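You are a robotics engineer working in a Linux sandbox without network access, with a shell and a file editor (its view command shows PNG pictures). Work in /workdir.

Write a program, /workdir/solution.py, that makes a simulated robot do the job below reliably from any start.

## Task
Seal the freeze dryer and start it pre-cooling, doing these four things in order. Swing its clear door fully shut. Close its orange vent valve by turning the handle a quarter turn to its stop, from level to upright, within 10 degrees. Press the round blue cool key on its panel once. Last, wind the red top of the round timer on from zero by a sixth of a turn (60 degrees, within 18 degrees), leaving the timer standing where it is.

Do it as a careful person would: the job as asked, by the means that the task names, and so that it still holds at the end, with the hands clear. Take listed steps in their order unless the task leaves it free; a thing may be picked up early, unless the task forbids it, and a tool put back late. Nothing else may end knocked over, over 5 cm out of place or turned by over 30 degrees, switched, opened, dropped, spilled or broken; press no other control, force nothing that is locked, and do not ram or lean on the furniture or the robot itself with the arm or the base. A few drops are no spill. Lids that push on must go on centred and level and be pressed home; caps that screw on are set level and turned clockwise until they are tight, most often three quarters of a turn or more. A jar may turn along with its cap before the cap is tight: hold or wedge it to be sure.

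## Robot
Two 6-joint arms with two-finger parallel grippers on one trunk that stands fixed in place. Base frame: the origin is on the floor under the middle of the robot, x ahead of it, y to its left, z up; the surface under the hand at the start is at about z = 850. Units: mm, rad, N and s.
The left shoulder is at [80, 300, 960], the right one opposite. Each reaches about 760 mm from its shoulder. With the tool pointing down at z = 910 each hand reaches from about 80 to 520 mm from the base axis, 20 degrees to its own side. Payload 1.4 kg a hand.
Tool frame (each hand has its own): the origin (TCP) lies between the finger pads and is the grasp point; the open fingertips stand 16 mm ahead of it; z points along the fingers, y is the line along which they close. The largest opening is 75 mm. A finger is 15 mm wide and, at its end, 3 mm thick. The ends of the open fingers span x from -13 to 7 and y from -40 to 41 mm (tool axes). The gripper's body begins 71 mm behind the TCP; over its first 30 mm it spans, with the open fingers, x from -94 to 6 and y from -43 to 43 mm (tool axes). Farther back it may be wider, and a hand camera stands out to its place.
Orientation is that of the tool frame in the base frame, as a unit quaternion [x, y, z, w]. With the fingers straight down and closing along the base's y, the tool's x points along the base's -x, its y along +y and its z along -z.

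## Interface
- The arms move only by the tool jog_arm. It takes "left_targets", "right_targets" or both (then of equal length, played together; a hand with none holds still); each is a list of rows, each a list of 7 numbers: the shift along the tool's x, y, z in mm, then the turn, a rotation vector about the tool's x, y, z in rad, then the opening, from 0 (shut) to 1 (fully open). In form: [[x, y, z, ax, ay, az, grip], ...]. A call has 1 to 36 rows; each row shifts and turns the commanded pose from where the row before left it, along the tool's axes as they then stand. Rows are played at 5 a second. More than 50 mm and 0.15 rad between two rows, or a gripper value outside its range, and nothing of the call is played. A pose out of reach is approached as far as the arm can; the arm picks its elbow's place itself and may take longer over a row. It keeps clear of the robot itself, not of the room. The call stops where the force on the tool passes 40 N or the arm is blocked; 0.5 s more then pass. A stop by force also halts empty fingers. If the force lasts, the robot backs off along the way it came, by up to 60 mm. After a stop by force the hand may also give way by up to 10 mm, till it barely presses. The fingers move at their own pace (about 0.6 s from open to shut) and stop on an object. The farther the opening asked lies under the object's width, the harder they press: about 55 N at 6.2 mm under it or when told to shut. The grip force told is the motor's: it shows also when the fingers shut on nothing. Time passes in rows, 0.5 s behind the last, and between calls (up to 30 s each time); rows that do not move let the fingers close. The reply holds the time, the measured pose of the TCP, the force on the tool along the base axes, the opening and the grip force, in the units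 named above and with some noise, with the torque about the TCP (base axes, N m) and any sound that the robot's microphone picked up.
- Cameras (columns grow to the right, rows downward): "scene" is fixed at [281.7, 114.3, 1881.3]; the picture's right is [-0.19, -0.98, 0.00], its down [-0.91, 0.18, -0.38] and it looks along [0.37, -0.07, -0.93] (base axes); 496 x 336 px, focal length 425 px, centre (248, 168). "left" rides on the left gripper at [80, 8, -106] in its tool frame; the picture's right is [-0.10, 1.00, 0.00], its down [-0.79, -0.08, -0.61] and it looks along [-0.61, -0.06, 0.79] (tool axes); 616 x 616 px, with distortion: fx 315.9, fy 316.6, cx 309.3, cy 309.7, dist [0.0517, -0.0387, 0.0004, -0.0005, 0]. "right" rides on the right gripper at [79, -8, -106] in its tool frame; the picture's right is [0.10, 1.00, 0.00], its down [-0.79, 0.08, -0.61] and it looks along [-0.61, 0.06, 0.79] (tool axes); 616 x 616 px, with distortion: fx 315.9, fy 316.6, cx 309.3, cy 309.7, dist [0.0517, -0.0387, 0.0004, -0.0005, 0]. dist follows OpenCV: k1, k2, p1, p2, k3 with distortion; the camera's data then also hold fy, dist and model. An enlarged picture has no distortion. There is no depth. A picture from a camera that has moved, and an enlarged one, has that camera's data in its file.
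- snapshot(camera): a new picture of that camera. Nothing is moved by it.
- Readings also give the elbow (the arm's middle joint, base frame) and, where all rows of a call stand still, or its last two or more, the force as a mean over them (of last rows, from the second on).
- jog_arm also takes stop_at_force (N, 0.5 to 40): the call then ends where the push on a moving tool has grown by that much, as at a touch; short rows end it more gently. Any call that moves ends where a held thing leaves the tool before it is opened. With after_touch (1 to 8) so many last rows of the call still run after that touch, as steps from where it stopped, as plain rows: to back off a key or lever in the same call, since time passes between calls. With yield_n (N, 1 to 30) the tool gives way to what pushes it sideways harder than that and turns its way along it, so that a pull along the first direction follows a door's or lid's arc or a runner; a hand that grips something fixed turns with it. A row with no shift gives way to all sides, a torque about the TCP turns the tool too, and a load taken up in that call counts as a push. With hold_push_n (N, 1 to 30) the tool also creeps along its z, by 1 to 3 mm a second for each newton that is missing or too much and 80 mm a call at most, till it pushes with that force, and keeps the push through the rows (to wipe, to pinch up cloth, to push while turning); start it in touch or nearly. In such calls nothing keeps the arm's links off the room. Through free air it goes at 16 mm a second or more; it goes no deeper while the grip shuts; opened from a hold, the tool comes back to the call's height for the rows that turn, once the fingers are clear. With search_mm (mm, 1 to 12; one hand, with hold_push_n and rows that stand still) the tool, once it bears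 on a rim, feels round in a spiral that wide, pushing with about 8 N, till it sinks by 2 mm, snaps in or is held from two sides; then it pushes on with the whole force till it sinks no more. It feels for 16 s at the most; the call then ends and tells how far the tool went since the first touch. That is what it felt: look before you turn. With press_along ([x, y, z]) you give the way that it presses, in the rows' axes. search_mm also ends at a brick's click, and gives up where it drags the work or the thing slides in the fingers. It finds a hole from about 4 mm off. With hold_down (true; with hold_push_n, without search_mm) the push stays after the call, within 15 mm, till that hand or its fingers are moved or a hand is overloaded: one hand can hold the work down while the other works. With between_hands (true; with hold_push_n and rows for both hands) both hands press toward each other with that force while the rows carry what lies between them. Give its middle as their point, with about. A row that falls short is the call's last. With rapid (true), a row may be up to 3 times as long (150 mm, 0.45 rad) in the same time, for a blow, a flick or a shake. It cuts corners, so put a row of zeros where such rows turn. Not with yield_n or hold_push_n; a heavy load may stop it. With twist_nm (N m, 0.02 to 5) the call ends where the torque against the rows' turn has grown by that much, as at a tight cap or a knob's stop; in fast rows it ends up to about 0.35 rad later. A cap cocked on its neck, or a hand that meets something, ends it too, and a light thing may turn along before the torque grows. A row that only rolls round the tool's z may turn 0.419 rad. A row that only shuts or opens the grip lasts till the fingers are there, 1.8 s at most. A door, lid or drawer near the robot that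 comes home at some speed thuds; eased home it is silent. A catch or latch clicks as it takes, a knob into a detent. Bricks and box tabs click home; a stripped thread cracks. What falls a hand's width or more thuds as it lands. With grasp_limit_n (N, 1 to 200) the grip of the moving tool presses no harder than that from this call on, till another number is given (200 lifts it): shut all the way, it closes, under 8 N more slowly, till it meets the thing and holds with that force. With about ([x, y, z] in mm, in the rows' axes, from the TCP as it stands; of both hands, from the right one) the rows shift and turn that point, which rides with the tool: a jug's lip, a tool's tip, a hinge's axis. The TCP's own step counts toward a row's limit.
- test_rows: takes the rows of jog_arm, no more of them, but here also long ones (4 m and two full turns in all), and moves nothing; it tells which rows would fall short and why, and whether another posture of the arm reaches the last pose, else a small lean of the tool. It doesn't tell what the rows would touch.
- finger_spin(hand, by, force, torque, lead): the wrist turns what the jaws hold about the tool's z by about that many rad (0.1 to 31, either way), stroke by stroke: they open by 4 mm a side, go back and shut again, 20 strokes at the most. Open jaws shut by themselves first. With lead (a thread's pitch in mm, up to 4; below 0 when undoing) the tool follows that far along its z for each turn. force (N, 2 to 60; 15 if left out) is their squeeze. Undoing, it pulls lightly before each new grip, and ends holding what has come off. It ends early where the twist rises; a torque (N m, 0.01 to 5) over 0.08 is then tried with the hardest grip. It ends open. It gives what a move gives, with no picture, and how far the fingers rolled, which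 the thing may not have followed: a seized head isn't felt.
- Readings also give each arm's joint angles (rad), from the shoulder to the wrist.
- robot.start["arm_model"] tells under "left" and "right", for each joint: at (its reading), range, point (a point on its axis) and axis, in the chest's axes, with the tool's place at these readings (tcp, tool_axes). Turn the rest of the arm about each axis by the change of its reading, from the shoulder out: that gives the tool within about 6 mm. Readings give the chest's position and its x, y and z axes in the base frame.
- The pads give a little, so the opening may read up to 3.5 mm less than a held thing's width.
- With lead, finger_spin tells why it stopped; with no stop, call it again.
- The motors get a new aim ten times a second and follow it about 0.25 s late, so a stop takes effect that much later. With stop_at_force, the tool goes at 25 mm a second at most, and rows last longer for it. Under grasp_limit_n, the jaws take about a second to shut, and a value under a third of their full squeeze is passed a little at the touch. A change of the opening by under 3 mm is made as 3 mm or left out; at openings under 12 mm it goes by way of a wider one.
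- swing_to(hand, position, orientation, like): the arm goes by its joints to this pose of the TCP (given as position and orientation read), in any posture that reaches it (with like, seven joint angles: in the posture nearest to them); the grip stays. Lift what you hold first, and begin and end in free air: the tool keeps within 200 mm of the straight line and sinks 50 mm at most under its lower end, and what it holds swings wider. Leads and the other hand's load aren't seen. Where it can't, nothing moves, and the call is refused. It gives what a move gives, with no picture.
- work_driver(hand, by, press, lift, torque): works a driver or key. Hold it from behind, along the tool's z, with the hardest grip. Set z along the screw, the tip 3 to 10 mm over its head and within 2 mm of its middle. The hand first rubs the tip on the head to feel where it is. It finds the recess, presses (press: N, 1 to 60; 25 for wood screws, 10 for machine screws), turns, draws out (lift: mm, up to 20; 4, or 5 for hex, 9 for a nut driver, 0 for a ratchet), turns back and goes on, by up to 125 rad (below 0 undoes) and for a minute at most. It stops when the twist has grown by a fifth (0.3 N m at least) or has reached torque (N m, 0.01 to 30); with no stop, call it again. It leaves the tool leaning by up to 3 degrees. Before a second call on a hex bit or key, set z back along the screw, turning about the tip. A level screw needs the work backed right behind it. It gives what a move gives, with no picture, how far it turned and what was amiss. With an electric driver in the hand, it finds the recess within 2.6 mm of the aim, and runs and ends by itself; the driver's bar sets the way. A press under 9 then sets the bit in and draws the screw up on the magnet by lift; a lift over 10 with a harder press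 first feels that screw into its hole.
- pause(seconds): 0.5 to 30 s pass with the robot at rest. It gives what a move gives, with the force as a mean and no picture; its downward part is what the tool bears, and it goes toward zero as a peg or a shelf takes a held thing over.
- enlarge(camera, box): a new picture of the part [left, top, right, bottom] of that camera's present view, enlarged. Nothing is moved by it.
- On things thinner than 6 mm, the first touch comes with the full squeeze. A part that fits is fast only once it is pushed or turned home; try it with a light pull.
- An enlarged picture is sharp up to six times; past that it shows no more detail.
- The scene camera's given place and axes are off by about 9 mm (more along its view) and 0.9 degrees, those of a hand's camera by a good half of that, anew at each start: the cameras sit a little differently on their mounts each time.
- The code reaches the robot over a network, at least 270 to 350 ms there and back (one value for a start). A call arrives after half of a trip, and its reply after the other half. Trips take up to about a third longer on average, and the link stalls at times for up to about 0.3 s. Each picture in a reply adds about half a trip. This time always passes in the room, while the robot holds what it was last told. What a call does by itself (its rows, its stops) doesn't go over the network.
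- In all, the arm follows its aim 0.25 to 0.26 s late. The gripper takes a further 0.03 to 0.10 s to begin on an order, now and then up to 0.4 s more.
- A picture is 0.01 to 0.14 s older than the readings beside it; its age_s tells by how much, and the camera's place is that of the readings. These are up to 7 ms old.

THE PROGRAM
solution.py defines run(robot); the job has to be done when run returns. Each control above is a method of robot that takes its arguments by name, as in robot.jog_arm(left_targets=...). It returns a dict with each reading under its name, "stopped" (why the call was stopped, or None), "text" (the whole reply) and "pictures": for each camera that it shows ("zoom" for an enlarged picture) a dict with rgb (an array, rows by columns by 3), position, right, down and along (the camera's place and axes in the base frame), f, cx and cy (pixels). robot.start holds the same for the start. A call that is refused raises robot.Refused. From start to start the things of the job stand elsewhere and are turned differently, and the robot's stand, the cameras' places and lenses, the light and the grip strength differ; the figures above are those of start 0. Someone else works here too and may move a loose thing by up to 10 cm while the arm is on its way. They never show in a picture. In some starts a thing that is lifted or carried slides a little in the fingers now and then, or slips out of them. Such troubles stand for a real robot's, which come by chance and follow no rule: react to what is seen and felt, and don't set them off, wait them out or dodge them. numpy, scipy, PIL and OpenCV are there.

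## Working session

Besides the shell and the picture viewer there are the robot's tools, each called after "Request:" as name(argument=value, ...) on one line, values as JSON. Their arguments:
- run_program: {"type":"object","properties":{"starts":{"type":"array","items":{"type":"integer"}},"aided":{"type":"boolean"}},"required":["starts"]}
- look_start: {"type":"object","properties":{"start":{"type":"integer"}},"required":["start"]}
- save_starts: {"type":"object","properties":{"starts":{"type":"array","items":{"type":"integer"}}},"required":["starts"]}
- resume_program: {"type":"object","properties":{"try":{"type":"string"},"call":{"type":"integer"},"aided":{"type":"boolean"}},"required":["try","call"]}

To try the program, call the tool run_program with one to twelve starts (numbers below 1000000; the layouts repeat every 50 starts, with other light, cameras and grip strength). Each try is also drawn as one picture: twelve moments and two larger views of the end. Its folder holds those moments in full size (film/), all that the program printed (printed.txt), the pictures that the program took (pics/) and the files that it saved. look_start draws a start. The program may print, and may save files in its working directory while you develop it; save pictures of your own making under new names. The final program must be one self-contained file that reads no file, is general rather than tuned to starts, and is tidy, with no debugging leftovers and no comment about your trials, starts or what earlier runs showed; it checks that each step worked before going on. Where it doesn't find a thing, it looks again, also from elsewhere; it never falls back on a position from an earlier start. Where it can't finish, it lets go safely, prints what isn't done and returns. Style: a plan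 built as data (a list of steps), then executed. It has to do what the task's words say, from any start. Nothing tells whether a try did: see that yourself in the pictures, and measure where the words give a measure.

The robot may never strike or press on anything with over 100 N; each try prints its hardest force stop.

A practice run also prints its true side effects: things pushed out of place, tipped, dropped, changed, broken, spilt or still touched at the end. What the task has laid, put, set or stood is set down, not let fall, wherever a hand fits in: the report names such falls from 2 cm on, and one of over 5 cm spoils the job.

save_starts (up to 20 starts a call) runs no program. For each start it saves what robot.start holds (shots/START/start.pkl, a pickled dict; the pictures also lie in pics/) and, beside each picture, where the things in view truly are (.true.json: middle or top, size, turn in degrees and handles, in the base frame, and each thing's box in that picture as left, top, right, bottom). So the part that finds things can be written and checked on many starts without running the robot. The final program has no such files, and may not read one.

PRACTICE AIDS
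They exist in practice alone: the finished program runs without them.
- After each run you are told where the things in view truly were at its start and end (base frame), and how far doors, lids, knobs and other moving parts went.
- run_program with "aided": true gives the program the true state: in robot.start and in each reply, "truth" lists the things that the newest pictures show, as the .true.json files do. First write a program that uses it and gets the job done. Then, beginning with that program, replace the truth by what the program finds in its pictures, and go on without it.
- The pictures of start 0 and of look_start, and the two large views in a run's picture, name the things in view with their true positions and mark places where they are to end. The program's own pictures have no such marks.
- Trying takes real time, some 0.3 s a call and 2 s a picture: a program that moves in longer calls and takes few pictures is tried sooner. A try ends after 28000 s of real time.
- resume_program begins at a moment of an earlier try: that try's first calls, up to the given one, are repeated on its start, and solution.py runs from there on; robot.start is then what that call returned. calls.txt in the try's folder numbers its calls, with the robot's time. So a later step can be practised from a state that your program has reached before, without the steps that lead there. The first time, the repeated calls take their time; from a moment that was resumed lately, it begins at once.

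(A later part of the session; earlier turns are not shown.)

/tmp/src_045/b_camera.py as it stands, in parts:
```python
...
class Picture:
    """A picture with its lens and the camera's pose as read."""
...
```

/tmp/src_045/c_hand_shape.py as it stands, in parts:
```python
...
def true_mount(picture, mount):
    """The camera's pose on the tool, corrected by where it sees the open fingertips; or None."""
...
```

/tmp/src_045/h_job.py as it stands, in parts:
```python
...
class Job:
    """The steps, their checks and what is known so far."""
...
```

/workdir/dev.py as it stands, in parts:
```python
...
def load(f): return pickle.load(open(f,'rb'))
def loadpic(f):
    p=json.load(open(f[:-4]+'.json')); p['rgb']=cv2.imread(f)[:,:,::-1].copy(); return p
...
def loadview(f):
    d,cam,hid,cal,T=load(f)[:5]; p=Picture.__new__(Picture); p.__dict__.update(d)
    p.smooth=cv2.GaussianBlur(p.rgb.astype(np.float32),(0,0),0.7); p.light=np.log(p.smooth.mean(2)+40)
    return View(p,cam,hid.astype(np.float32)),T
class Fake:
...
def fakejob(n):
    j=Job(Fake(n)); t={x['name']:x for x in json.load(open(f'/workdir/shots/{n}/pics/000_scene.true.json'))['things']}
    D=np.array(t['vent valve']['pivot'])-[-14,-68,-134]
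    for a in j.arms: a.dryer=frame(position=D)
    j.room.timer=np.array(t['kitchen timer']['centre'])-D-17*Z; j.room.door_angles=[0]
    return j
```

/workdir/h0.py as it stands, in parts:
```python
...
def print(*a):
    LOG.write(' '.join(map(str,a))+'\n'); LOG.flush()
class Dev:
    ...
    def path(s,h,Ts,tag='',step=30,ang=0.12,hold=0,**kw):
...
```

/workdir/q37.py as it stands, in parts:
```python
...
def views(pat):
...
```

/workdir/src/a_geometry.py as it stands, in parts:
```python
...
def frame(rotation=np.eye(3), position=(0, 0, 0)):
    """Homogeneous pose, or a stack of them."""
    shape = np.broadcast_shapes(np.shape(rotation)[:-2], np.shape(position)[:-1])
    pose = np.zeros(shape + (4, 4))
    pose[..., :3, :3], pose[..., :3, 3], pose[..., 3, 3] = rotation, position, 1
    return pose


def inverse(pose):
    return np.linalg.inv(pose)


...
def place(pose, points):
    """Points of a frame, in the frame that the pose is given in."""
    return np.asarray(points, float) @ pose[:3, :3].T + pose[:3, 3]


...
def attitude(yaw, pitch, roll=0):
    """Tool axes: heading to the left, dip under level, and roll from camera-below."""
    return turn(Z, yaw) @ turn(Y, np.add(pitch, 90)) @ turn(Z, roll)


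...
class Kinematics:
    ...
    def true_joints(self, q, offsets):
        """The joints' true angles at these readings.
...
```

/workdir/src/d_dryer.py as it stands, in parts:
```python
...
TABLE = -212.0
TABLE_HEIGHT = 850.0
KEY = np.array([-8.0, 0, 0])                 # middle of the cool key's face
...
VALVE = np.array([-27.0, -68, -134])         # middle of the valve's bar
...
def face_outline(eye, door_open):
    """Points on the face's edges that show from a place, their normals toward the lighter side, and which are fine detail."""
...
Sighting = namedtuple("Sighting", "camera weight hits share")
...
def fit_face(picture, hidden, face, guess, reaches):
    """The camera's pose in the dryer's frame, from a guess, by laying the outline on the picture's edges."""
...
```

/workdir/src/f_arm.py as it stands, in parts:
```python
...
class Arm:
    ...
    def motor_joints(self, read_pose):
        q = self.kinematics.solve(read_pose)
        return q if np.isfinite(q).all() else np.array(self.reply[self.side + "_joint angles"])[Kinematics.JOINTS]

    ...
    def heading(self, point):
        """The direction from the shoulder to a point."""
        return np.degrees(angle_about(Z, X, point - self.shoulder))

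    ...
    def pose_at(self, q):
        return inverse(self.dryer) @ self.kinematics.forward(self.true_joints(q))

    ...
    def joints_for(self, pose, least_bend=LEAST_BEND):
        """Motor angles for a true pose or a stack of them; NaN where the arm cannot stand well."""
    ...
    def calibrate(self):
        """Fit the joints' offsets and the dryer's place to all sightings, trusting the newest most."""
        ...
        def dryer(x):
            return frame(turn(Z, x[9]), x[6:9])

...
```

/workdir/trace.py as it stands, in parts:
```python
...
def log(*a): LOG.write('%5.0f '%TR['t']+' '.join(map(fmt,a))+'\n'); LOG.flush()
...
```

Request:
run_program(starts=[30,31,32,33,34,35,36,37,38,39,121,128])

```text
start 30: the program ran to its end; ended at 242 s after 87 calls; force stops 0; side effects: none; picture: runs/046_start30/film.png
truly, at the start (base frame, mm): freeze dryer door middle [650.0, 129.0, 1030.0], turned to 40.0 degrees (shut 0.0, open 115.0); vent valve middle [724.0, -150.0, 928.0], turned to 90.0 degrees (shut 0.0, open 90.0); cool key middle [746.0, -82.0, 1062.0], slid to -0.0 (shut 0.0, open 2.0); dial middle [473.0, -192.0, 898.0], turned to 0.0 degrees (shut 0.0, open 355.0); kitchen timer middle [473.0, -192.0, 867.0], turned -133.0 degrees; freeze dryer power switch middle [743.0, -70.0, 920.0], turned to -11.0 degrees (shut 11.0, open -11.0); vacuum key middle [746.0, -144.0, 1062.0], slid to -0.0 (shut 0.0, open 2.0)
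truly, at the end (base frame, mm): freeze dryer door middle [736.0, 98.0, 1030.0], turned to 0.0 degrees (shut 0.0, open 115.0); vent valve middle [724.0, -150.0, 928.0], turned to -0.0 degrees (shut 0.0, open 90.0); cool key middle [746.0, -82.0, 1062.0], slid to -0.0 (shut 0.0, open 2.0); dial middle [471.0, -191.0, 898.0], turned to 62.5 degrees (shut 0.0, open 355.0); kitchen timer middle [471.0, -191.0, 867.0], turned -134.0 degrees; vacuum key middle [746.0, -144.0, 1062.0], slid to -0.0 (shut 0.0, open 2.0)
truly, parts that move: freeze dryer door turns from 0 (shut) to 115 (open) degrees: 40 at the start, 0 to 40 on the way, 0 at the end; vent valve turns from 0 (shut) to 90 (open) degrees: 90 at the start, -0 to 90 on the way, -0 at the end; cool key slides from 0 (shut) to 2 (open) mm: -0 at the start, -0 to 1.5 on the way, -0 at the end; dial turns from 0 (shut) to 355 (open) degrees: 0 at the start, 0 to 64.4 on the way, 62.5 at the end; freeze dryer power switch turns from 11 (shut) to -11 (open) degrees: -11 at the start, -11 to -11 on the way, -11 at the end; vacuum key slides from 0 (shut) to 2 (open) mm: -0 at the start, -0 to -0 on the way, -0 at the end
All done; the timer is wound by 60 degrees.

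start 31: the program ran to its end; ended at 304 s after 113 calls; force stops 0; side effects: none; picture: runs/046_start31/film.png
truly, at the start (base frame, mm): freeze dryer door middle [650.0, 179.0, 1030.0], turned to 40.0 degrees (shut 0.0, open 115.0); vent valve middle [724.0, -100.0, 928.0], turned to 90.0 degrees (shut 0.0, open 90.0); cool key middle [746.0, -32.0, 1062.0], slid to -0.0 (shut 0.0, open 2.0); dial middle [689.0, -159.0, 898.0], turned to 0.0 degrees (shut 0.0, open 355.0); kitchen timer middle [689.0, -159.0, 867.0], turned -144.0 degrees; vacuum key middle [746.0, -94.0, 1062.0], slid to -0.0 (shut 0.0, open 2.0); right cupboard door middle [379.0, -164.0, 460.0], turned to 0.0 degrees (shut 0.0, open 108.0); freeze dryer power switch middle [743.0, -20.0, 920.0], turned to -11.0 degrees (shut 11.0, open -11.0)
truly, at the end (base frame, mm): freeze dryer door middle [736.0, 148.0, 1030.0], turned to 0.0 degrees (shut 0.0, open 115.0); vent valve middle [724.0, -100.0, 928.0], turned to -0.0 degrees (shut 0.0, open 90.0); cool key middle [746.0, -32.0, 1062.0], slid to -0.0 (shut 0.0, open 2.0); dial middle [683.0, -153.0, 898.0], turned to 62.6 degrees (shut 0.0, open 355.0); kitchen timer middle [683.0, -153.0, 867.0], turned -152.0 degrees; vacuum key middle [746.0, -94.0, 1062.0], slid to -0.0 (shut 0.0, open 2.0)
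truly, parts that move: freeze dryer door turns from 0 (shut) to 115 (open) degrees: 40 at the start, 0 to 40 on the way, 0 at the end; vent valve turns from 0 (shut) to 90 (open) degrees: 90 at the start, -0 to 90 on the way, -0 at the end; cool key slides from 0 (shut) to 2 (open) mm: -0 at the start, -0 to 1.5 on the way, -0 at the end; dial turns from 0 (shut) to 355 (open) degrees: 0 at the start, 0 to 64.7 on the way, 62.6 at the end; vacuum key slides from 0 (shut) to 2 (open) mm: -0 at the start, -0 to -0 on the way, -0 at the end; right cupboard door turns from 0 (shut) to 108 (open) degrees: 0 at the start, 0 to 0 on the way, 0 at the end; freeze dryer power switch turns from 11 (shut) to -11 (open) degrees: -11 at the start, -11 to -11 on the way, -11 at the end
All done; the timer is wound by 62 degrees.

start 32: the program ran to its end; ended at 255 s after 89 calls; force stops 0; side effects: none; picture: runs/046_start32/film.png
truly, at the start (base frame, mm): freeze dryer door middle [650.0, 129.0, 1030.0], turned to 40.0 degrees (shut 0.0, open 115.0); vent valve middle [724.0, -150.0, 928.0], turned to 90.0 degrees (shut 0.0, open 90.0); cool key middle [746.0, -82.0, 1062.0], slid to -0.0 (shut 0.0, open 2.0); dial middle [471.0, -105.0, 898.0], turned to 0.0 degrees (shut 0.0, open 355.0); kitchen timer middle [471.0, -105.0, 867.0], turned 177.0 degrees; freeze dryer power switch middle [743.0, -70.0, 920.0], turned to -11.0 degrees (shut 11.0, open -11.0); vacuum key middle [746.0, -144.0, 1062.0], slid to -0.0 (shut 0.0, open 2.0); right cupboard door middle [379.0, -214.0, 460.0], turned to 0.0 degrees (shut 0.0, open 108.0); left cupboard door middle [379.0, 214.0, 460.0], turned to 0.0 degrees (shut 0.0, open 108.0)
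truly, at the end (base frame, mm): freeze dryer door middle [736.0, 98.0, 1030.0], turned to 0.0 degrees (shut 0.0, open 115.0); vent valve middle [724.0, -150.0, 928.0], turned to -0.0 degrees (shut 0.0, open 90.0); cool key middle [746.0, -82.0, 1062.0], slid to -0.0 (shut 0.0, open 2.0); dial middle [471.0, -104.0, 898.0], turned to 62.7 degrees (shut 0.0, open 355.0); kitchen timer middle [471.0, -104.0, 867.0], turned 176.0 degrees; vacuum key middle [746.0, -144.0, 1062.0], slid to -0.0 (shut 0.0, open 2.0)
truly, parts that move: freeze dryer door turns from 0 (shut) to 115 (open) degrees: 40 at the start, 0 to 40 on the way, 0 at the end; vent valve turns from 0 (shut) to 90 (open) degrees: 90 at the start, -0 to 90 on the way, -0 at the end; cool key slides from 0 (shut) to 2 (open) mm: -0 at the start, -0 to 1.5 on the way, -0 at the end; dial turns from 0 (shut) to 355 (open) degrees: 0 at the start, 0 to 64.6 on the way, 62.7 at the end; freeze dryer power switch turns from 11 (shut) to -11 (open) degrees: -11 at the start, -11 to -11 on the way, -11 at the end; vacuum key slides from 0 (shut) to 2 (open) mm: -0 at the start, -0 to -0 on the way, -0 at the end; right cupboard door turns from 0 (shut) to 108 (open) degrees: 0 at the start, 0 to 0 on the way, 0 at the end; left cupboard door turns from 0 (shut) to 108 (open) degrees: 0 at the start, 0 to 0 on the way, 0 at the end
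All done; the timer is wound by 60 degrees.

start 33: the program ran to its end; ended at 277 s after 92 calls; force stops 0; side effects: none; picture: runs/046_start33/film.png
truly, at the start (base frame, mm): freeze dryer door middle [650.0, 279.0, 1030.0], turned to 40.0 degrees (shut 0.0, open 115.0); vent valve middle [724.0, 0.0, 928.0], turned to 90.0 degrees (shut 0.0, open 90.0); cool key middle [746.0, 68.0, 1062.0], slid to -0.0 (shut 0.0, open 2.0); dial middle [445.0, -74.0, 898.0], turned to 0.0 degrees (shut 0.0, open 355.0); kitchen timer middle [445.0, -74.0, 867.0], turned -61.0 degrees; freeze dryer power switch middle [743.0, 80.0, 920.0], turned to -11.0 degrees (shut 11.0, open -11.0); left cupboard door middle [379.0, 364.0, 460.0], turned to 0.0 degrees (shut 0.0, open 108.0)
truly, at the end (base frame, mm): freeze dryer door middle [736.0, 248.0, 1030.0], turned to 0.0 degrees (shut 0.0, open 115.0); vent valve middle [724.0, 0.0, 928.0], turned to -0.0 degrees (shut 0.0, open 90.0); cool key middle [746.0, 68.0, 1062.0], slid to -0.0 (shut 0.0, open 2.0); dial middle [444.0, -73.0, 898.0], turned to 62.2 degrees (shut 0.0, open 355.0); kitchen timer middle [444.0, -73.0, 867.0], turned -62.0 degrees
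truly, parts that move: freeze dryer door turns from 0 (shut) to 115 (open) degrees: 40 at the start, 0 to 40 on the way, 0 at the end; vent valve turns from 0 (shut) to 90 (open) degrees: 90 at the start, -0 to 90 on the way, -0 at the end; cool key slides from 0 (shut) to 2 (open) mm: -0 at the start, -0 to 1.5 on the way, -0 at the end; dial turns from 0 (shut) to 355 (open) degrees: 0 at the start, 0 to 63.9 on the way, 62.2 at the end; freeze dryer power switch turns from 11 (shut) to -11 (open) degrees: -11 at the start, -11 to -11 on the way, -11 at the end; left cupboard door turns from 0 (shut) to 108 (open) degrees: 0 at the start, 0 to 0 on the way, 0 at the end; vacuum key slides from 0 (shut) to 2 (open) mm: -0 at the start, -0 to -0 on the way, -0 at the end; spray bottle trigger turns from 0 (shut) to 20 (open) degrees: -0 at the start, -0 to -0 on the way, -0 at the end
All done; the timer is wound by 63 degrees.

start 34: the program ran to its end; ended at 257 s after 94 calls; force stops 0; side effects: none; picture: runs/046_start34/film.png
truly, at the start (base frame, mm): freeze dryer door middle [650.0, 179.0, 1030.0], turned to 40.0 degrees (shut 0.0, open 115.0); vent valve middle [724.0, -100.0, 928.0], turned to 90.0 degrees (shut 0.0, open 90.0); cool key middle [746.0, -32.0, 1062.0], slid to -0.0 (shut 0.0, open 2.0); dial middle [490.0, -6.0, 898.0], turned to 0.0 degrees (shut 0.0, open 355.0); kitchen timer middle [490.0, -6.0, 867.0], turned 116.0 degrees; left cupboard door middle [379.0, 264.0, 460.0], turned to 0.0 degrees (shut 0.0, open 108.0); vacuum key middle [746.0, -94.0, 1062.0], slid to -0.0 (shut 0.0, open 2.0); freeze dryer power switch middle [743.0, -20.0, 920.0], turned to -11.0 degrees (shut 11.0, open -11.0);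 right cupboard door middle [379.0, -164.0, 460.0], turned to 0.0 degrees (shut 0.0, open 108.0)
truly, at the end (base frame, mm): freeze dryer door middle [736.0, 148.0, 1030.0], turned to 0.0 degrees (shut 0.0, open 115.0); vent valve middle [724.0, -100.0, 928.0], turned to -0.0 degrees (shut 0.0, open 90.0); cool key middle [746.0, -32.0, 1062.0], slid to -0.0 (shut 0.0, open 2.0); dial middle [490.0, -6.0, 898.0], turned to 62.3 degrees (shut 0.0, open 355.0); kitchen timer middle [490.0, -6.0, 867.0], turned 115.0 degrees; vacuum key middle [746.0, -94.0, 1062.0], slid to -0.0 (shut 0.0, open 2.0)
truly, parts that move: freeze dryer door turns from 0 (shut) to 115 (open) degrees: 40 at the start, 0 to 40 on the way, 0 at the end; vent valve turns from 0 (shut) to 90 (open) degrees: 90 at the start, -0 to 90 on the way, -0 at the end; cool key slides from 0 (shut) to 2 (open) mm: -0 at the start, -0 to 1.5 on the way, -0 at the end; dial turns from 0 (shut) to 355 (open) degrees: 0 at the start, 0 to 64.5 on the way, 62.3 at the end; left cupboard door turns from 0 (shut) to 108 (open) degrees: 0 at the start, 0 to 0 on the way, 0 at the end; vacuum key slides from 0 (shut) to 2 (open) mm: -0 at the start, -0 to -0 on the way, -0 at the end; freeze dryer power switch turns from 11 (shut) to -11 (open) degrees: -11 at the start, -11 to -11 on the way, -11 at the end; right cupboard door turns from 0 (shut) to 108 (open) degrees: 0 at the start, 0 to 0 on the way, 0 at the end
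All done; the timer is wound by 60 degrees.

start 35: the program ran to its end; ended at 262 s after 90 calls; force stops 0; side effects: none; picture: runs/046_start35/film.png
truly, at the start (base frame, mm): freeze dryer door middle [700.0, 129.0, 1030.0], turned to 40.0 degrees (shut 0.0, open 115.0); vent valve middle [775.0, -150.0, 928.0], turned to 90.0 degrees (shut 0.0, open 90.0); cool key middle [796.0, -82.0, 1062.0], slid to -0.0 (shut 0.0, open 2.0); dial middle [390.0, -112.0, 898.0], turned to 0.0 degrees (shut 0.0, open 355.0); kitchen timer middle [390.0, -112.0, 867.0], turned -30.0 degrees; right cupboard door middle [429.0, -214.0, 460.0], turned to 0.0 degrees (shut 0.0, open 108.0); left cupboard door middle [429.0, 214.0, 460.0], turned to 0.0 degrees (shut 0.0, open 108.0)
truly, at the end (base frame, mm): freeze dryer door middle [786.0, 98.0, 1030.0], turned to -0.0 degrees (shut 0.0, open 115.0); vent valve middle [775.0, -150.0, 928.0], turned to -0.0 degrees (shut 0.0, open 90.0); cool key middle [796.0, -82.0, 1062.0], slid to -0.0 (shut 0.0, open 2.0); dial middle [389.0, -111.0, 898.0], turned to 62.7 degrees (shut 0.0, open 355.0); kitchen timer middle [389.0, -111.0, 867.0], turned -32.0 degrees
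truly, parts that move: freeze dryer door turns from 0 (shut) to 115 (open) degrees: 40 at the start, 0 to 40 on the way, -0 at the end; vent valve turns from 0 (shut) to 90 (open) degrees: 90 at the start, -0 to 90 on the way, -0 at the end; cool key slides from 0 (shut) to 2 (open) mm: -0 at the start, -0 to 1.5 on the way, -0 at the end; dial turns from 0 (shut) to 355 (open) degrees: 0 at the start, 0 to 64.5 on the way, 62.7 at the end; right cupboard door turns from 0 (shut) to 108 (open) degrees: 0 at the start, 0 to 0 on the way, 0 at the end; left cupboard door turns from 0 (shut) to 108 (open) degrees: 0 at the start, 0 to 0 on the way, 0 at the end; vacuum key slides from 0 (shut) to 2 (open) mm: -0 at the start, -0 to -0 on the way, -0 at the end; freeze dryer power switch turns from 11 (shut) to -11 (open) degrees: -11 at the start, -11 to -11 on the way, -11 at the end
All done; the timer is wound by 61 degrees.

start 36: the program ran to its end; ended at 267 s after 99 calls; force stops 0; side effects: none; picture: runs/046_start36/film.png
truly, at the start (base frame, mm): freeze dryer door middle [650.0, 129.0, 1030.0], turned to 40.0 degrees (shut 0.0, open 115.0); vent valve middle [724.0, -150.0, 928.0], turned to 90.0 degrees (shut 0.0, open 90.0); cool key middle [746.0, -82.0, 1062.0], slid to -0.0 (shut 0.0, open 2.0); dial middle [392.0, -382.0, 898.0], turned to 0.0 degrees (shut 0.0, open 355.0); kitchen timer middle [392.0, -382.0, 867.0], turned -87.0 degrees; freeze dryer power switch middle [743.0, -70.0, 920.0], turned to -11.0 degrees (shut 11.0, open -11.0); vacuum key middle [746.0, -144.0, 1062.0], slid to -0.0 (shut 0.0, open 2.0)
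truly, at the end (base frame, mm): freeze dryer door middle [736.0, 98.0, 1030.0], turned to 0.0 degrees (shut 0.0, open 115.0); vent valve middle [724.0, -150.0, 928.0], turned to -0.0 degrees (shut 0.0, open 90.0); cool key middle [746.0, -82.0, 1062.0], slid to -0.0 (shut 0.0, open 2.0); dial middle [390.0, -375.0, 898.0], turned to 62.7 degrees (shut 0.0, open 355.0); kitchen timer middle [390.0, -375.0, 867.0], turned -88.0 degrees; vacuum key middle [746.0, -144.0, 1062.0], slid to -0.0 (shut 0.0, open 2.0)
truly, parts that move: freeze dryer door turns from 0 (shut) to 115 (open) degrees: 40 at the start, 0 to 40 on the way, 0 at the end; vent valve turns from 0 (shut) to 90 (open) degrees: 90 at the start, -0 to 90 on the way, -0 at the end; cool key slides from 0 (shut) to 2 (open) mm: -0 at the start, -0 to 1.5 on the way, -0 at the end; dial turns from 0 (shut) to 355 (open) degrees: 0 at the start, 0 to 64.4 on the way, 62.7 at the end; freeze dryer power switch turns from 11 (shut) to -11 (open) degrees: -11 at the start, -11 to -11 on the way, -11 at the end; vacuum key slides from 0 (shut) to 2 (open) mm: -0 at the start, -0 to -0 on the way, -0 at the end
All done; the timer is wound by 60 degrees.

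start 37: the program ran to its end; ended at 266 s after 91 calls; force stops 0; side effects: none; picture: runs/046_start37/film.png
truly, at the start (base frame, mm): freeze dryer door middle [700.0, 129.0, 1030.0], turned to 40.0 degrees (shut 0.0, open 115.0); vent valve middle [775.0, -150.0, 928.0], turned to 90.0 degrees (shut 0.0, open 90.0); cool key middle [796.0, -82.0, 1062.0], slid to -0.0 (shut 0.0, open 2.0); dial middle [694.0, -181.0, 898.0], turned to 0.0 degrees (shut 0.0, open 355.0); kitchen timer middle [694.0, -181.0, 867.0], turned -179.0 degrees; right cupboard door middle [429.0, -214.0, 460.0], turned to 0.0 degrees (shut 0.0, open 108.0); left cupboard door middle [429.0, 214.0, 460.0], turned to 0.0 degrees (shut 0.0, open 108.0)
truly, at the end (base frame, mm): freeze dryer door middle [786.0, 98.0, 1030.0], turned to -0.0 degrees (shut 0.0, open 115.0); vent valve middle [775.0, -150.0, 928.0], turned to -0.0 degrees (shut 0.0, open 90.0); cool key middle [796.0, -82.0, 1062.0], slid to -0.0 (shut 0.0, open 2.0); dial middle [692.0, -174.0, 898.0], turned to 59.6 degrees (shut 0.0, open 355.0); kitchen timer middle [692.0, -174.0, 867.0], turned 177.0 degrees
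truly, parts that move: freeze dryer door turns from 0 (shut) to 115 (open) degrees: 40 at the start, 0 to 40 on the way, -0 at the end; vent valve turns from 0 (shut) to 90 (open) degrees: 90 at the start, -0 to 90 on the way, -0 at the end; cool key slides from 0 (shut) to 2 (open) mm: -0 at the start, -0 to 1.3 on the way, -0 at the end; dial turns from 0 (shut) to 355 (open) degrees: 0 at the start, 0 to 62 on the way, 59.6 at the end; right cupboard door turns from 0 (shut) to 108 (open) degrees: 0 at the start, 0 to 0 on the way, 0 at the end; left cupboard door turns from 0 (shut) to 108 (open) degrees: 0 at the start, 0 to 0 on the way, 0 at the end; vacuum key slides from 0 (shut) to 2 (open) mm: -0 at the start, -0 to -0 on the way, -0 at the end; freeze dryer power switch turns from 11 (shut) to -11 (open) degrees: -11 at the start, -11 to -11 on the way, -11 at the end
All done; the timer is wound by 63 degrees.

start 38: the program ran to its end; ended at 261 s after 92 calls; force stops 0; side effects: none; picture: runs/046_start38/film.png
truly, at the start (base frame, mm): freeze dryer door middle [650.0, 179.0, 1030.0], turned to 40.0 degrees (shut 0.0, open 115.0); vent valve middle [724.0, -100.0, 928.0], turned to 90.0 degrees (shut 0.0, open 90.0); cool key middle [746.0, -32.0, 1062.0], slid to -0.0 (shut 0.0, open 2.0); dial middle [468.0, -158.0, 898.0], turned to 0.0 degrees (shut 0.0, open 355.0); kitchen timer middle [468.0, -158.0, 867.0], turned 88.0 degrees; left cupboard door middle [379.0, 264.0, 460.0], turned to 0.0 degrees (shut 0.0, open 108.0); vacuum key middle [746.0, -94.0, 1062.0], slid to -0.0 (shut 0.0, open 2.0); freeze dryer power switch middle [743.0, -20.0, 920.0], turned to -11.0 degrees (shut 11.0, open -11.0); right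 cupboard door middle [379.0, -164.0, 460.0], turned to 0.0 degrees (shut 0.0, open 108.0)
truly, at the end (base frame, mm): freeze dryer door middle [736.0, 148.0, 1030.0], turned to 0.0 degrees (shut 0.0, open 115.0); vent valve middle [724.0, -100.0, 928.0], turned to 0.8 degrees (shut 0.0, open 90.0); cool key middle [746.0, -32.0, 1062.0], slid to -0.0 (shut 0.0, open 2.0); dial middle [467.0, -157.0, 898.0], turned to 62.0 degrees (shut 0.0, open 355.0); kitchen timer middle [467.0, -157.0, 867.0], turned 86.0 degrees; vacuum key middle [746.0, -94.0, 1062.0], slid to -0.0 (shut 0.0, open 2.0)
truly, parts that move: freeze dryer door turns from 0 (shut) to 115 (open) degrees: 40 at the start, 0 to 40 on the way, 0 at the end; vent valve turns from 0 (shut) to 90 (open) degrees: 90 at the start, -0 to 90 on the way, 0.8 at the end; cool key slides from 0 (shut) to 2 (open) mm: -0 at the start, -0 to 1.5 on the way, -0 at the end; dial turns from 0 (shut) to 355 (open) degrees: 0 at the start, 0 to 64.2 on the way, 62 at the end; left cupboard door turns from 0 (shut) to 108 (open) degrees: 0 at the start, 0 to 0 on the way, 0 at the end; vacuum key slides from 0 (shut) to 2 (open) mm: -0 at the start, -0 to -0 on the way, -0 at the end; freeze dryer power switch turns from 11 (shut) to -11 (open) degrees: -11 at the start, -11 to -11 on the way, -11 at the end; right cupboard door turns from 0 (shut) to 108 (open) degrees: 0 at the start, 0 to 0 on the way, 0 at the end
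All done; the timer is wound by 61 degrees.

start 39: the program ran to its end; ended at 259 s after 91 calls; force stops 0; side effects: none; picture: runs/046_start39/film.png
truly, at the start (base frame, mm): freeze dryer door middle [650.0, 179.0, 1030.0], turned to 40.0 degrees (shut 0.0, open 115.0); vent valve middle [724.0, -100.0, 928.0], turned to 90.0 degrees (shut 0.0, open 90.0); cool key middle [746.0, -32.0, 1062.0], slid to -0.0 (shut 0.0, open 2.0); dial middle [470.0, 93.0, 898.0], turned to 0.0 degrees (shut 0.0, open 355.0); kitchen timer middle [470.0, 93.0, 867.0], turned 151.0 degrees; left cupboard door middle [379.0, 264.0, 460.0], turned to 0.0 degrees (shut 0.0, open 108.0); vacuum key middle [746.0, -94.0, 1062.0], slid to -0.0 (shut 0.0, open 2.0); freeze dryer power switch middle [743.0, -20.0, 920.0], turned to -11.0 degrees (shut 11.0, open -11.0); right cupboard door middle [379.0, -164.0, 460.0], turned to 0.0 degrees (shut 0.0, open 108.0)
truly, at the end (base frame, mm): freeze dryer door middle [736.0, 148.0, 1030.0], turned to 0.0 degrees (shut 0.0, open 115.0); vent valve middle [724.0, -100.0, 928.0], turned to -0.0 degrees (shut 0.0, open 90.0); cool key middle [746.0, -32.0, 1062.0], slid to -0.0 (shut 0.0, open 2.0); dial middle [470.0, 94.0, 898.0], turned to 62.9 degrees (shut 0.0, open 355.0); kitchen timer middle [470.0, 94.0, 867.0], turned 150.0 degrees; vacuum key middle [746.0, -94.0, 1062.0], slid to -0.0 (shut 0.0, open 2.0)
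truly, parts that move: freeze dryer door turns from 0 (shut) to 115 (open) degrees: 40 at the start, 0 to 40 on the way, 0 at the end; vent valve turns from 0 (shut) to 90 (open) degrees: 90 at the start, -0 to 90 on the way, -0 at the end; cool key slides from 0 (shut) to 2 (open) mm: -0 at the start, -0 to 1.5 on the way, -0 at the end; dial turns from 0 (shut) to 355 (open) degrees: 0 at the start, 0 to 64.8 on the way, 62.9 at the end; left cupboard door turns from 0 (shut) to 108 (open) degrees: 0 at the start, 0 to 0 on the way, 0 at the end; vacuum key slides from 0 (shut) to 2 (open) mm: -0 at the start, -0 to -0 on the way, -0 at the end; freeze dryer power switch turns from 11 (shut) to -11 (open) degrees: -11 at the start, -11 to -11 on the way, -11 at the end; right cupboard door turns from 0 (shut) to 108 (open) degrees: 0 at the start, 0 to 0 on the way, 0 at the end
All done; the timer is wound by 61 degrees.

start 121: the program ran to its end; ended at 390 s after 136 calls; force stops 0; side effects: none; picture: runs/046_start121/film.png
truly, at the start (base frame, mm): freeze dryer door middle [650.0, 229.0, 1030.0], turned to 40.0 degrees (shut 0.0, open 115.0); vent valve middle [724.0, -50.0, 928.0], turned to 90.0 degrees (shut 0.0, open 90.0); cool key middle [746.0, 18.0, 1062.0], slid to -0.0 (shut 0.0, open 2.0); dial middle [691.0, 6.0, 898.0], turned to 0.0 degrees (shut 0.0, open 355.0); kitchen timer middle [691.0, 6.0, 867.0], turned 153.0 degrees; freeze dryer power switch middle [743.0, 30.0, 920.0], turned to -11.0 degrees (shut 11.0, open -11.0)
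truly, at the end (base frame, mm): freeze dryer door middle [736.0, 198.0, 1030.0], turned to -0.0 degrees (shut 0.0, open 115.0); vent valve middle [724.0, -50.0, 928.0], turned to -0.0 degrees (shut 0.0, open 90.0); cool key middle [746.0, 18.0, 1062.0], slid to -0.0 (shut 0.0, open 2.0); dial middle [697.0, 10.0, 898.0], turned to 32.6 degrees (shut 0.0, open 355.0)
truly, parts that move: freeze dryer door turns from 0 (shut) to 115 (open) degrees: 40 at the start, 0 to 40 on the way, -0 at the end; vent valve turns from 0 (shut) to 90 (open) degrees: 90 at the start, -0 to 90 on the way, -0 at the end; cool key slides from 0 (shut) to 2 (open) mm: -0 at the start, -0 to 1.5 on the way, -0 at the end; dial turns from 0 (shut) to 355 (open) degrees: 0 at the start, 0 to 37.9 on the way, 32.6 at the end; freeze dryer power switch turns from 11 (shut) to -11 (open) degrees: -11 at the start, -11 to -11 on the way, -11 at the end; vacuum key slides from 0 (shut) to 2 (open) mm: -0 at the start, -0 to -0 on the way, -0 at the end; second manifold knob turns from 0 (shut) to 180 (open) degrees: 0 at the start, 0 to 0 on the way, 0 at the end; first manifold knob turns from 0 (shut) to 180 (open) degrees: 0 at the start, 0 to 0 on the way, 0 at the end
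wind the timer: the timer is out of reach
wind the timer: the timer is out of reach
wind the timer: the timer is out of reach
wind the timer: the timer is out of reach
wind the timer: the timer is out of reach
wind the timer: the timer is out of reach
Not done: wind the timer

start 128: the program ran to its end; ended at 196 s after 74 calls; force stops 0; side effects: none; picture: runs/046_start128/film.png
truly, at the start (base frame, mm): freeze dryer door middle [700.0, 229.0, 1030.0], turned to 40.0 degrees (shut 0.0, open 115.0); vent valve middle [775.0, -50.0, 928.0], turned to 90.0 degrees (shut 0.0, open 90.0); cool key middle [796.0, 18.0, 1062.0], slid to -0.0 (shut 0.0, open 2.0); dial middle [486.0, 85.0, 898.0], turned to 0.0 degrees (shut 0.0, open 355.0); kitchen timer middle [486.0, 85.0, 867.0], turned -129.0 degrees; left cupboard door middle [429.0, 314.0, 460.0], turned to 0.0 degrees (shut 0.0, open 108.0)
truly, at the end (base frame, mm): freeze dryer door middle [786.0, 198.0, 1030.0], turned to 0.0 degrees (shut 0.0, open 115.0); vent valve middle [775.0, -50.0, 928.0], turned to 90.0 degrees (shut 0.0, open 90.0); cool key middle [796.0, 18.0, 1062.0], slid to -0.0 (shut 0.0, open 2.0); dial middle [486.0, 85.0, 898.0], turned to 0.0 degrees (shut 0.0, open 355.0); kitchen timer middle [486.0, 85.0, 867.0], turned -129.0 degrees
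truly, parts that move: freeze dryer door turns from 0 (shut) to 115 (open) degrees: 40 at the start, 0 to 40 on the way, 0 at the end; vent valve turns from 0 (shut) to 90 (open) degrees: 90 at the start, 90 to 90 on the way, 90 at the end; cool key slides from 0 (shut) to 2 (open) mm: -0 at the start, -0 to -0 on the way, -0 at the end; dial turns from 0 (shut) to 355 (open) degrees: 0 at the start, 0 to 0 on the way, 0 at the end; left cupboard door turns from 0 (shut) to 108 (open) degrees: 0 at the start, 0 to 0 on the way, 0 at the end; vacuum key slides from 0 (shut) to 2 (open) mm: -0 at the start, -0 to -0 on the way, -0 at the end; freeze dryer power switch turns from 11 (shut) to -11 (open) degrees: -11 at the start, -11 to -11 on the way, -11 at the end
close the vent valve: the valve is out of reach
close the vent valve: the valve is out of reach
close the vent valve: the valve is out of reach
close the vent valve: the valve is out of reach
close the vent valve: the valve is out of reach
close the vent valve: the valve is out of reach
close the vent valve: the valve is out of reach
close the vent valve: the valve is out of reach
Not done: close the vent valve, press the cool key, wind the timer
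```

```bash
cd /workdir; for d in runs/046_*; do echo -n "$d "; grep -c ' poke ' $d/log.txt | tr '\n' ' '; grep 'display_width\|key_touch' $d/log.txt | awk '{printf "%s ", $3" "$4}'; echo; done; grep -A60 '== press' runs/046_start121/log.txt | grep -v 'index_mark\|back_off\|travel' | cut -c1-170 | head -48
```

```text
runs/046_start121 1 (left 0 0.79  
runs/046_start128 0 
runs/046_start30 1 (right 0 0.80  
runs/046_start31 1 (right 0 0.84  
runs/046_start32 1 (right 0 0.84  
runs/046_start33 1 (left 0 None  0.79  
runs/046_start34 1 (right 0 0.86  
runs/046_start35 1 (right 75.0 0.88  
runs/046_start36 1 (right 0 0.80  
runs/046_start37 1 (right 0 0.81  
runs/046_start38 1 (right 0 0.85  
runs/046_start39 1 (right 0 0.80  
  232 == press the cool key True ()
  232 spot_timer [697.2  15.3 806. ] 
  232 winding_stroke (-1.5 left 27 -6.3 36.5) 1.3s
  232 spot_timer [697.3  15.3 805.4] 
  256 spot_timer [ -58.4  -15.8 -210.1] 
  256 winding_stroke (2.3 left 24 -1.6 27.0) 1.2s
  263 spot_timer None 
  263 spot_timer None 
  280 settle l [ -64.5  -10.8 -154.7] F [ 4.8 -2.1  0.5] gap 74.5 bend 0.73  err [ 0.6  0.5  0.5  0.1  0.8 -0.6]
  281 grip l [ -64.6  -11.  -155.2] F [-2.6  1.   1. ] gap 60.6 bend 0.73 
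  286 bear l [ -59.    -8.7 -155.2] F [ 4.4 -2.4 -0.2] gap 60.6 bend 0.95 
  286 timer_slide [-1.7  0.5  0. ] 
  292 spot_timer None 
  292 top_turn 28.0 
  298 spot_timer [703.1  17.1 805.4] 
  298 winding_stroke (-5.8 left 24 -11.0 27.1) 1.2s
  298 spot_timer [703.1  17.1 806.1] 
  305 spot_timer [ -52.7  -14.3 -210. ] 
  305 winding_stroke (0.6 left 24 -1.0 27.5) 1.2s
  312 spot_timer None 
  312 spot_timer None 
  330 settle l [ -59.7  -10.  -155.8] F [ 7.4 -3.9  1.4] gap 74.6 bend 0.67  err [-0.5 -0.4 -0.7 -0.6 -0.3 -0.2]
  332 grip l [ -60.3   -8.8 -157.5] F [-8.8  4.1 -0.5] gap 60.8 bend 0.66 
  337 bear l [ -55.4   -7.3 -157.6] F [ 4.8 -3.   0.5] gap 60.8 bend 0.91 
  337 timer_slide [-4.9  0.5  0. ] 
  341 settle l [ -59.7   -7.2 -156.6] F [ 7.7 -3.   0.1] gap 60.7 bend 0.96  err [ 0.6 -0.4  1.  -0.5 -1.6 -0.6]
  347 spot_timer None 
  347 top_turn 27.0 
  353 spot_timer [704.6  19.4 803. ] 
  353 winding_stroke (-4.6 left 24 -10.6 27.7) 1.3s
  353 spot_timer [704.7  19.4 803. ] 
  361 spot_timer [ -49.8   -9.4 -210.7] 
  361 winding_stroke (-3.6 left 24 -10.0 28.7) 1.4s
  361 spot_timer [707.2  18.9 794.5] 
  367 spot_timer [ -51.    -8.4 -209.8] 
  367 winding_stroke (-4.1 left 24 -9.6 29.3) 1.3s
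  367 spot_timer [706.7  19.  796. ] 
  373 spot_timer [ -51.2   -9.1 -208.9] 
  373 winding_stroke (-3.7 left 24 -9.4 29.9) 1.3s
  373 == wind the timer False ()
```

```bash
cd /workdir; grep 'look\|valve' runs/046_start128/log.txt | cut -c1-170 | head -16; echo; grep 'look.* r \|valve' runs/045_start78/log.txt | cut -c1-170 | head -14; echo;  grep 'look.* r \|valve' runs/037_start28/log.txt | cut -c1-170 | head -14
```

```text
    0 look v01 l 214 0.72 moved [-806.8  -29.8   -7.3  -10.1   25.    13.5] D [ 793.8    0.3 1061.9] [-0.   0.2  0.3  4.8 -0.7  3.1]
    0 look v02 r 230 0.75 moved [-812.4  -17.1   -0.8    8.   -13.4   -1.4] D [ 799.3   24.1 1062.6] [ 0.  -0.3 -0.2 -3.7 -1.1  2.2]
   67 look v03 l 195 0.87 moved [-4.9 -8.8  2.1 -2.6  0.2 -0.9] D [ 806.6   19.8 1062.3] [0.  0.3 0.3 4.1 1.7 4.9]
   83 look v04 r 177 0.89 moved [ 4.  -0.6 -7.4 -0.7 -2.1  0.5] D [ 795.9   27.6 1063.5] [ 0.   0.3 -0.2 -3.8 -1.6  1.5]
   91 look v05 r 204 0.87 moved [ 1.3  0.4 -3.7 -1.  -2.5  1. ] D [ 797.    25.6 1064.3] [ 0.   0.4 -0.1 -4.1 -1.3  1.2]
   91 valve_angle 1.0 
  100 valve_stroke None 4.3s
  111 look v07 r 196 0.84 moved [ 0.4  1.3 -3.6  0.1 -2.   1.9] D [ 799.5   21.9 1065.1] [ 0.   0.6 -0.2 -4.4 -0.8  1.5]
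  111 valve_angle 1.0 
  111 valve_stroke None 4.5s
  122 look v08 r 194 0.84 moved [ 1.3 -0.2 -3.5 -0.  -1.7  1.1] D [ 799.4   21.8 1065.5] [ 0.   0.7 -0.1 -4.5 -0.7  1.4]
  122 valve_angle 1.0 
  122 valve_stroke None 4.8s
  133 look v09 r 196 0.86 moved [ 1.2 -0.6 -2.6 -0.1 -1.4  1. ] D [ 799.4   21.6 1065.7] [ 0.   0.7 -0.1 -4.5 -0.7  1.4]
  133 valve_angle 1.0 
  133 valve_stroke None 3.9s

    0 look v02 r 235 0.77 moved [-814.6  -19.8    3.1    4.4   -7.3   -0.1] D [ 808.2   21.6 1062. ] [ 0.  -0.1 -0.1 -2.3 -0.6  1.2]
   81 look v04 r 173 0.86 moved [ 5.1 -0.3 -1.3  0.2  0.1  0.3] D [ 802.2   24.  1062.1] [-0.   0.1 -0.2 -2.2 -1.2  1. ]
   88 look v05 r 190 0.85 moved [ 2.   0.5 -0.3  1.5 -0.   0.7] D [ 801.6   22.4 1062.5] [-0.  -0.  -0.1 -2.4 -1.2  1.3]
   88 valve_angle 1.0 
   96 valve_stroke (16.4 (22 8 -90 13) 48.5) 3.7s
  109 look v07 r 116 0.74 moved [-2.5  5.3  1.6 -0.   0.5 -4.9] D [ 802.3   20.4 1061. ] [-0.  -0.3 -0.7 -1.3 -0.7  1.4]
  142 look v08 r 193 0.85 moved [ 2.2 -1.3 -1.7  0.8  0.4  3.5] D [ 802.3   19.4 1061.6] [-0.  -0.2 -0.5 -1.7 -0.9  1.4]
  142 valve_angle 48.0 
  142 valve_stroke (21.6 (10 10 0 0) 96.0) 3.5s
  155 look v09 r 131 0.82 moved [-2.6 -3.6  3.1 -0.1  0.9  4.2] D [ 804.5   17.9 1060.9] [ 0.  -0.2 -0.1 -2.1 -0.5  1.6]
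  190 look v10 r 191 0.86 moved [ 2.  -2.5 -1.5  0.5  0.6  0.2] D [ 802.8   19.7 1061.4] [ 0.  -0.2 -0.1 -2.  -0.7  1.5]
  190 valve_angle 90.0 
  190 == close the vent valve True (0.0 -0.0 -0.0 0.0 (486.0 85.0) -129.0)
  261 look v14 r 199 0.90 moved [ 1.6 -2.4 -0.9  0.3 -0.1  1.1] D [ 802.7   19.8 1061.6] [ 0.  -0.2 -0.2 -2.  -0.8  1.5]

    0 look v02 r 246 0.80 moved [-813.2  -18.1    1.4    6.5  -11.    -0.8] D [ 817.7   26.1 1061.7] [-0.  -0.2 -0.2 -3.2 -0.9  1.7]
   69 look v03 r 189 0.88 moved [ 3.2  0.  -5.3 -0.3 -1.2 -0.6] D [ 811.7   33.1 1061.1] [ 0.   0.2 -0.3 -3.1 -1.7  1.1]
   76 look v04 r 189 0.86 moved [ 0.6  1.1 -2.4 -0.  -1.4  0.4] D [ 813.1   30.6 1060.4] [-0.   0.3 -0.2 -3.4 -1.4  1.2]
   76 valve_angle 1.0 
   83 valve_stroke (17.6 (16 8 -90 13) 48.5) 3.4s
   95 look v06 r 85 0.71 moved [ 2.   3.6  0.5 -0.1  1.6  1.4] D [ 814.5   25.6 1064.2] [-0.   0.3 -1.4 -2.  -0.9  1.3]
  128 look v07 r 196 0.90 moved [ 0.3  0.7 -2.4  0.1 -1.2  1. ] D [ 814.5   25.5 1063.3] [ 0.   0.3 -1.  -2.5 -1.   1.3]
  128 valve_angle 49.0 
  128 valve_stroke (22.7 (10 10 0 0) 96.0) 3.3s
  140 look v08 r 134 0.80 moved [-1.8 -1.1  2.4 -0.8  1.6  1.3] D [ 814.9   24.7 1060.3] [ 0.   0.4 -0.7 -2.6 -0.9  1.3]
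  172 look v09 r 192 0.88 moved [ 0.8 -0.7 -3.4  0.6 -1.4 -0.5] D [ 814.2   25.9 1062.4] [-0.   0.3 -0.8 -2.5 -1.   1.3]
  172 valve_angle 90.0 
  172 == close the vent valve True ()
  251 look v13 r 192 0.90 moved [ 0.9 -1.7 -2.4  0.4 -1.3  0.2] D [ 814.1   26.1 1063. ] [-0.   0.2 -0.8 -2.5 -1.   1.3]
```

```bash
cd /workdir; cat > rj.py <<'E'
exec(open('dev.py').read())
import re
def runjob(d,upto='v99'):
    """Rebuild a run's calibration from its recorded views."""
    d='runs/'+d; n=int(d.split('start')[1].split('_')[0]); j=fakejob(n%50) if n%50<30 else Job(Fake(0)); cache=f'/tmp/rj_{d[5:]}_{upto}.pkl'
    if os.path.exists(cache):
        for a,(rm,fm,S) in zip(j.arms,load(cache)): a.read_mount,a.found_mount=rm,fm; a.sightings=[(q,Sighting(*s)) for q,s in S]; a.calibrate()
        return j
    for l in open(d+'/log.txt'):
        m=re.search(r'look (v\d+) (.) \d',l)
        if not m or m[1]>upto: continue
        a=j.left if m[2]=='l' else j.right; rec=load(d+'/'+m[1]+'.pkl'); v,T=loadview(d+'/'+m[1]+'.pkl')
        if not a.sightings:
            a.read_mount=inverse(frame(position=(TABLE_HEIGHT - TABLE) * Z)@rec[6])@v.picture.read; a.found_mount=true_mount(Picture(loadpic(d+f'/pics/000_{a.side}.png')),a.read_mount)
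        s=fit_face(v.picture,v.hidden,face_outline(v.camera[:3,3],m[1]<='v02'),v.camera,(2.5,2))
        if s: a.sightings.append((a.motor_joints(v.picture.read@inverse(a.read_mount)),s)); a.calibrate()
    pickle.dump([(a.read_mount,a.found_mount,[(q,tuple(s)) for q,s in a.sightings]) for a in j.arms],open(cache,'wb'))
    return j
E
cat > q43.py <<'E'
exec(open('rj.py').read())
from scipy.optimize import minimize
def far(a,target,tip,roll,elbow):
    best=None
    q0=a.joints_for(frame(attitude(a.heading(target),0,roll),target-(60,0,0)),0)
    if not np.isfinite(q0).all(): return None
    def P(x): q=q0.copy(); q[[0,1,3,4]]=x; q[2]=elbow; return q,a.pose_at(q)
    r=minimize(lambda x:-place(P(x)[1],tip)[0]/100,q0[[0,1,3,4]],constraints={'type':'eq','fun':lambda x:(place(P(x)[1],tip)-target)[1:]/100},method='SLSQP')
    q,p=P(r.x); d=p[:3,2]
    return round(place(p,tip)[0]-target[0],1),elbow,round(a.true_joints(q)[2],2),round(np.degrees(np.arctan2(d[1],d[0]))),round(-np.degrees(np.arcsin(d[2]))),roll,tip[1]
for d in sys.argv[1:]:
    j=runjob(d); print(d,[(a.dryer[:3,3].round(),np.degrees(a.offsets).round(1)) for a in j.arms])
    for name,t,arms in(('valve',VALVE-(10,0,0),[j.right]),('key',KEY,j.arms)):
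        for a in arms:
            for e in (0.36,0.5,0.65,0.8):
                R=[far(a,t,np.array([6.5,y,16]),roll,e) for y in (0,39,-39) for roll in (0,-90,90)]
                R=[r for r in R if r]; print(' ',name,a.side,*[float(x) for x in max(R)],'| shut',*[float(x) for x in max(r for r in R if r[-1]==0)])
E
ls -d runs/*_start0* runs/*_start50* runs/*_start100* 2>/dev/null | tr '\n' ' '; python3 q43.py 037_start0 046_start128 045_start78
```

```text
runs/003_start0 runs/004_start0 runs/005_start0 runs/006_start0 runs/007_start0 runs/008_start0 runs/016_start0 runs/018_start0 runs/023_start0 runs/024_start0 runs/025_start0 runs/026_start0 runs/027_start0 runs/031_start50 runs/037_start0 runs/040_start0 runs/041_start0 runs/042_start0 037_start0 [(array([ 795.,  -35., 1062.]), array([-0. ,  0.1,  0.2,  3.7, -0.5,  1.7])), (array([ 799.,  -32., 1061.]), array([-0.1,  0.1, -1. , -5.4,  0.5, -3.7]))]
  valve right -12.1 0.36 1.38 -6.0 10.0 90.0 39.0 | shut -15.2 0.36 1.38 26.0 2.0 -90.0 0.0
  valve right 12.8 0.5 1.2 28.0 10.0 -90.0 -39.0 | shut 9.8 0.5 1.2 28.0 2.0 -90.0 0.0
  valve right 22.3 0.65 1.12 29.0 10.0 -90.0 -39.0 | shut 19.4 0.65 1.12 29.0 2.0 -90.0 0.0
  valve right 19.2 0.8 1.15 30.0 10.0 -90.0 -39.0 | shut 16.2 0.8 1.15 29.0 2.0 -90.0 0.0
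  key left -17.2 0.36 -0.16 -6.0 -15.0 -90.0 39.0 | shut -20.4 0.36 -0.16 -7.0 -7.0 -90.0 0.0
  key left -6.3 0.5 0.15 -7.0 -15.0 -90.0 39.0 | shut -9.5 0.5 0.15 -8.0 -7.0 -90.0 0.0
  key left -7.9 0.65 0.41 -8.0 -15.0 -90.0 39.0 | shut -11.1 0.65 0.41 -9.0 -7.0 -90.0 0.0
  key left -16.1 0.8 0.62 -8.0 -16.0 -90.0 39.0 | shut -19.3 0.8 0.62 -9.0 -8.0 -90.0 0.0Traceback (most recent call last):
  File "/workdir/q43.py", line 17, in <module>
    R=[r for r in R if r]; print(' ',name,a.side,*[float(x) for x in max(R)],'| shut',*[float(x) for x in max(r for r in R if r[-1]==0)])
                                                                     ~~~^^^
ValueError: max() iterable argument is empty
```

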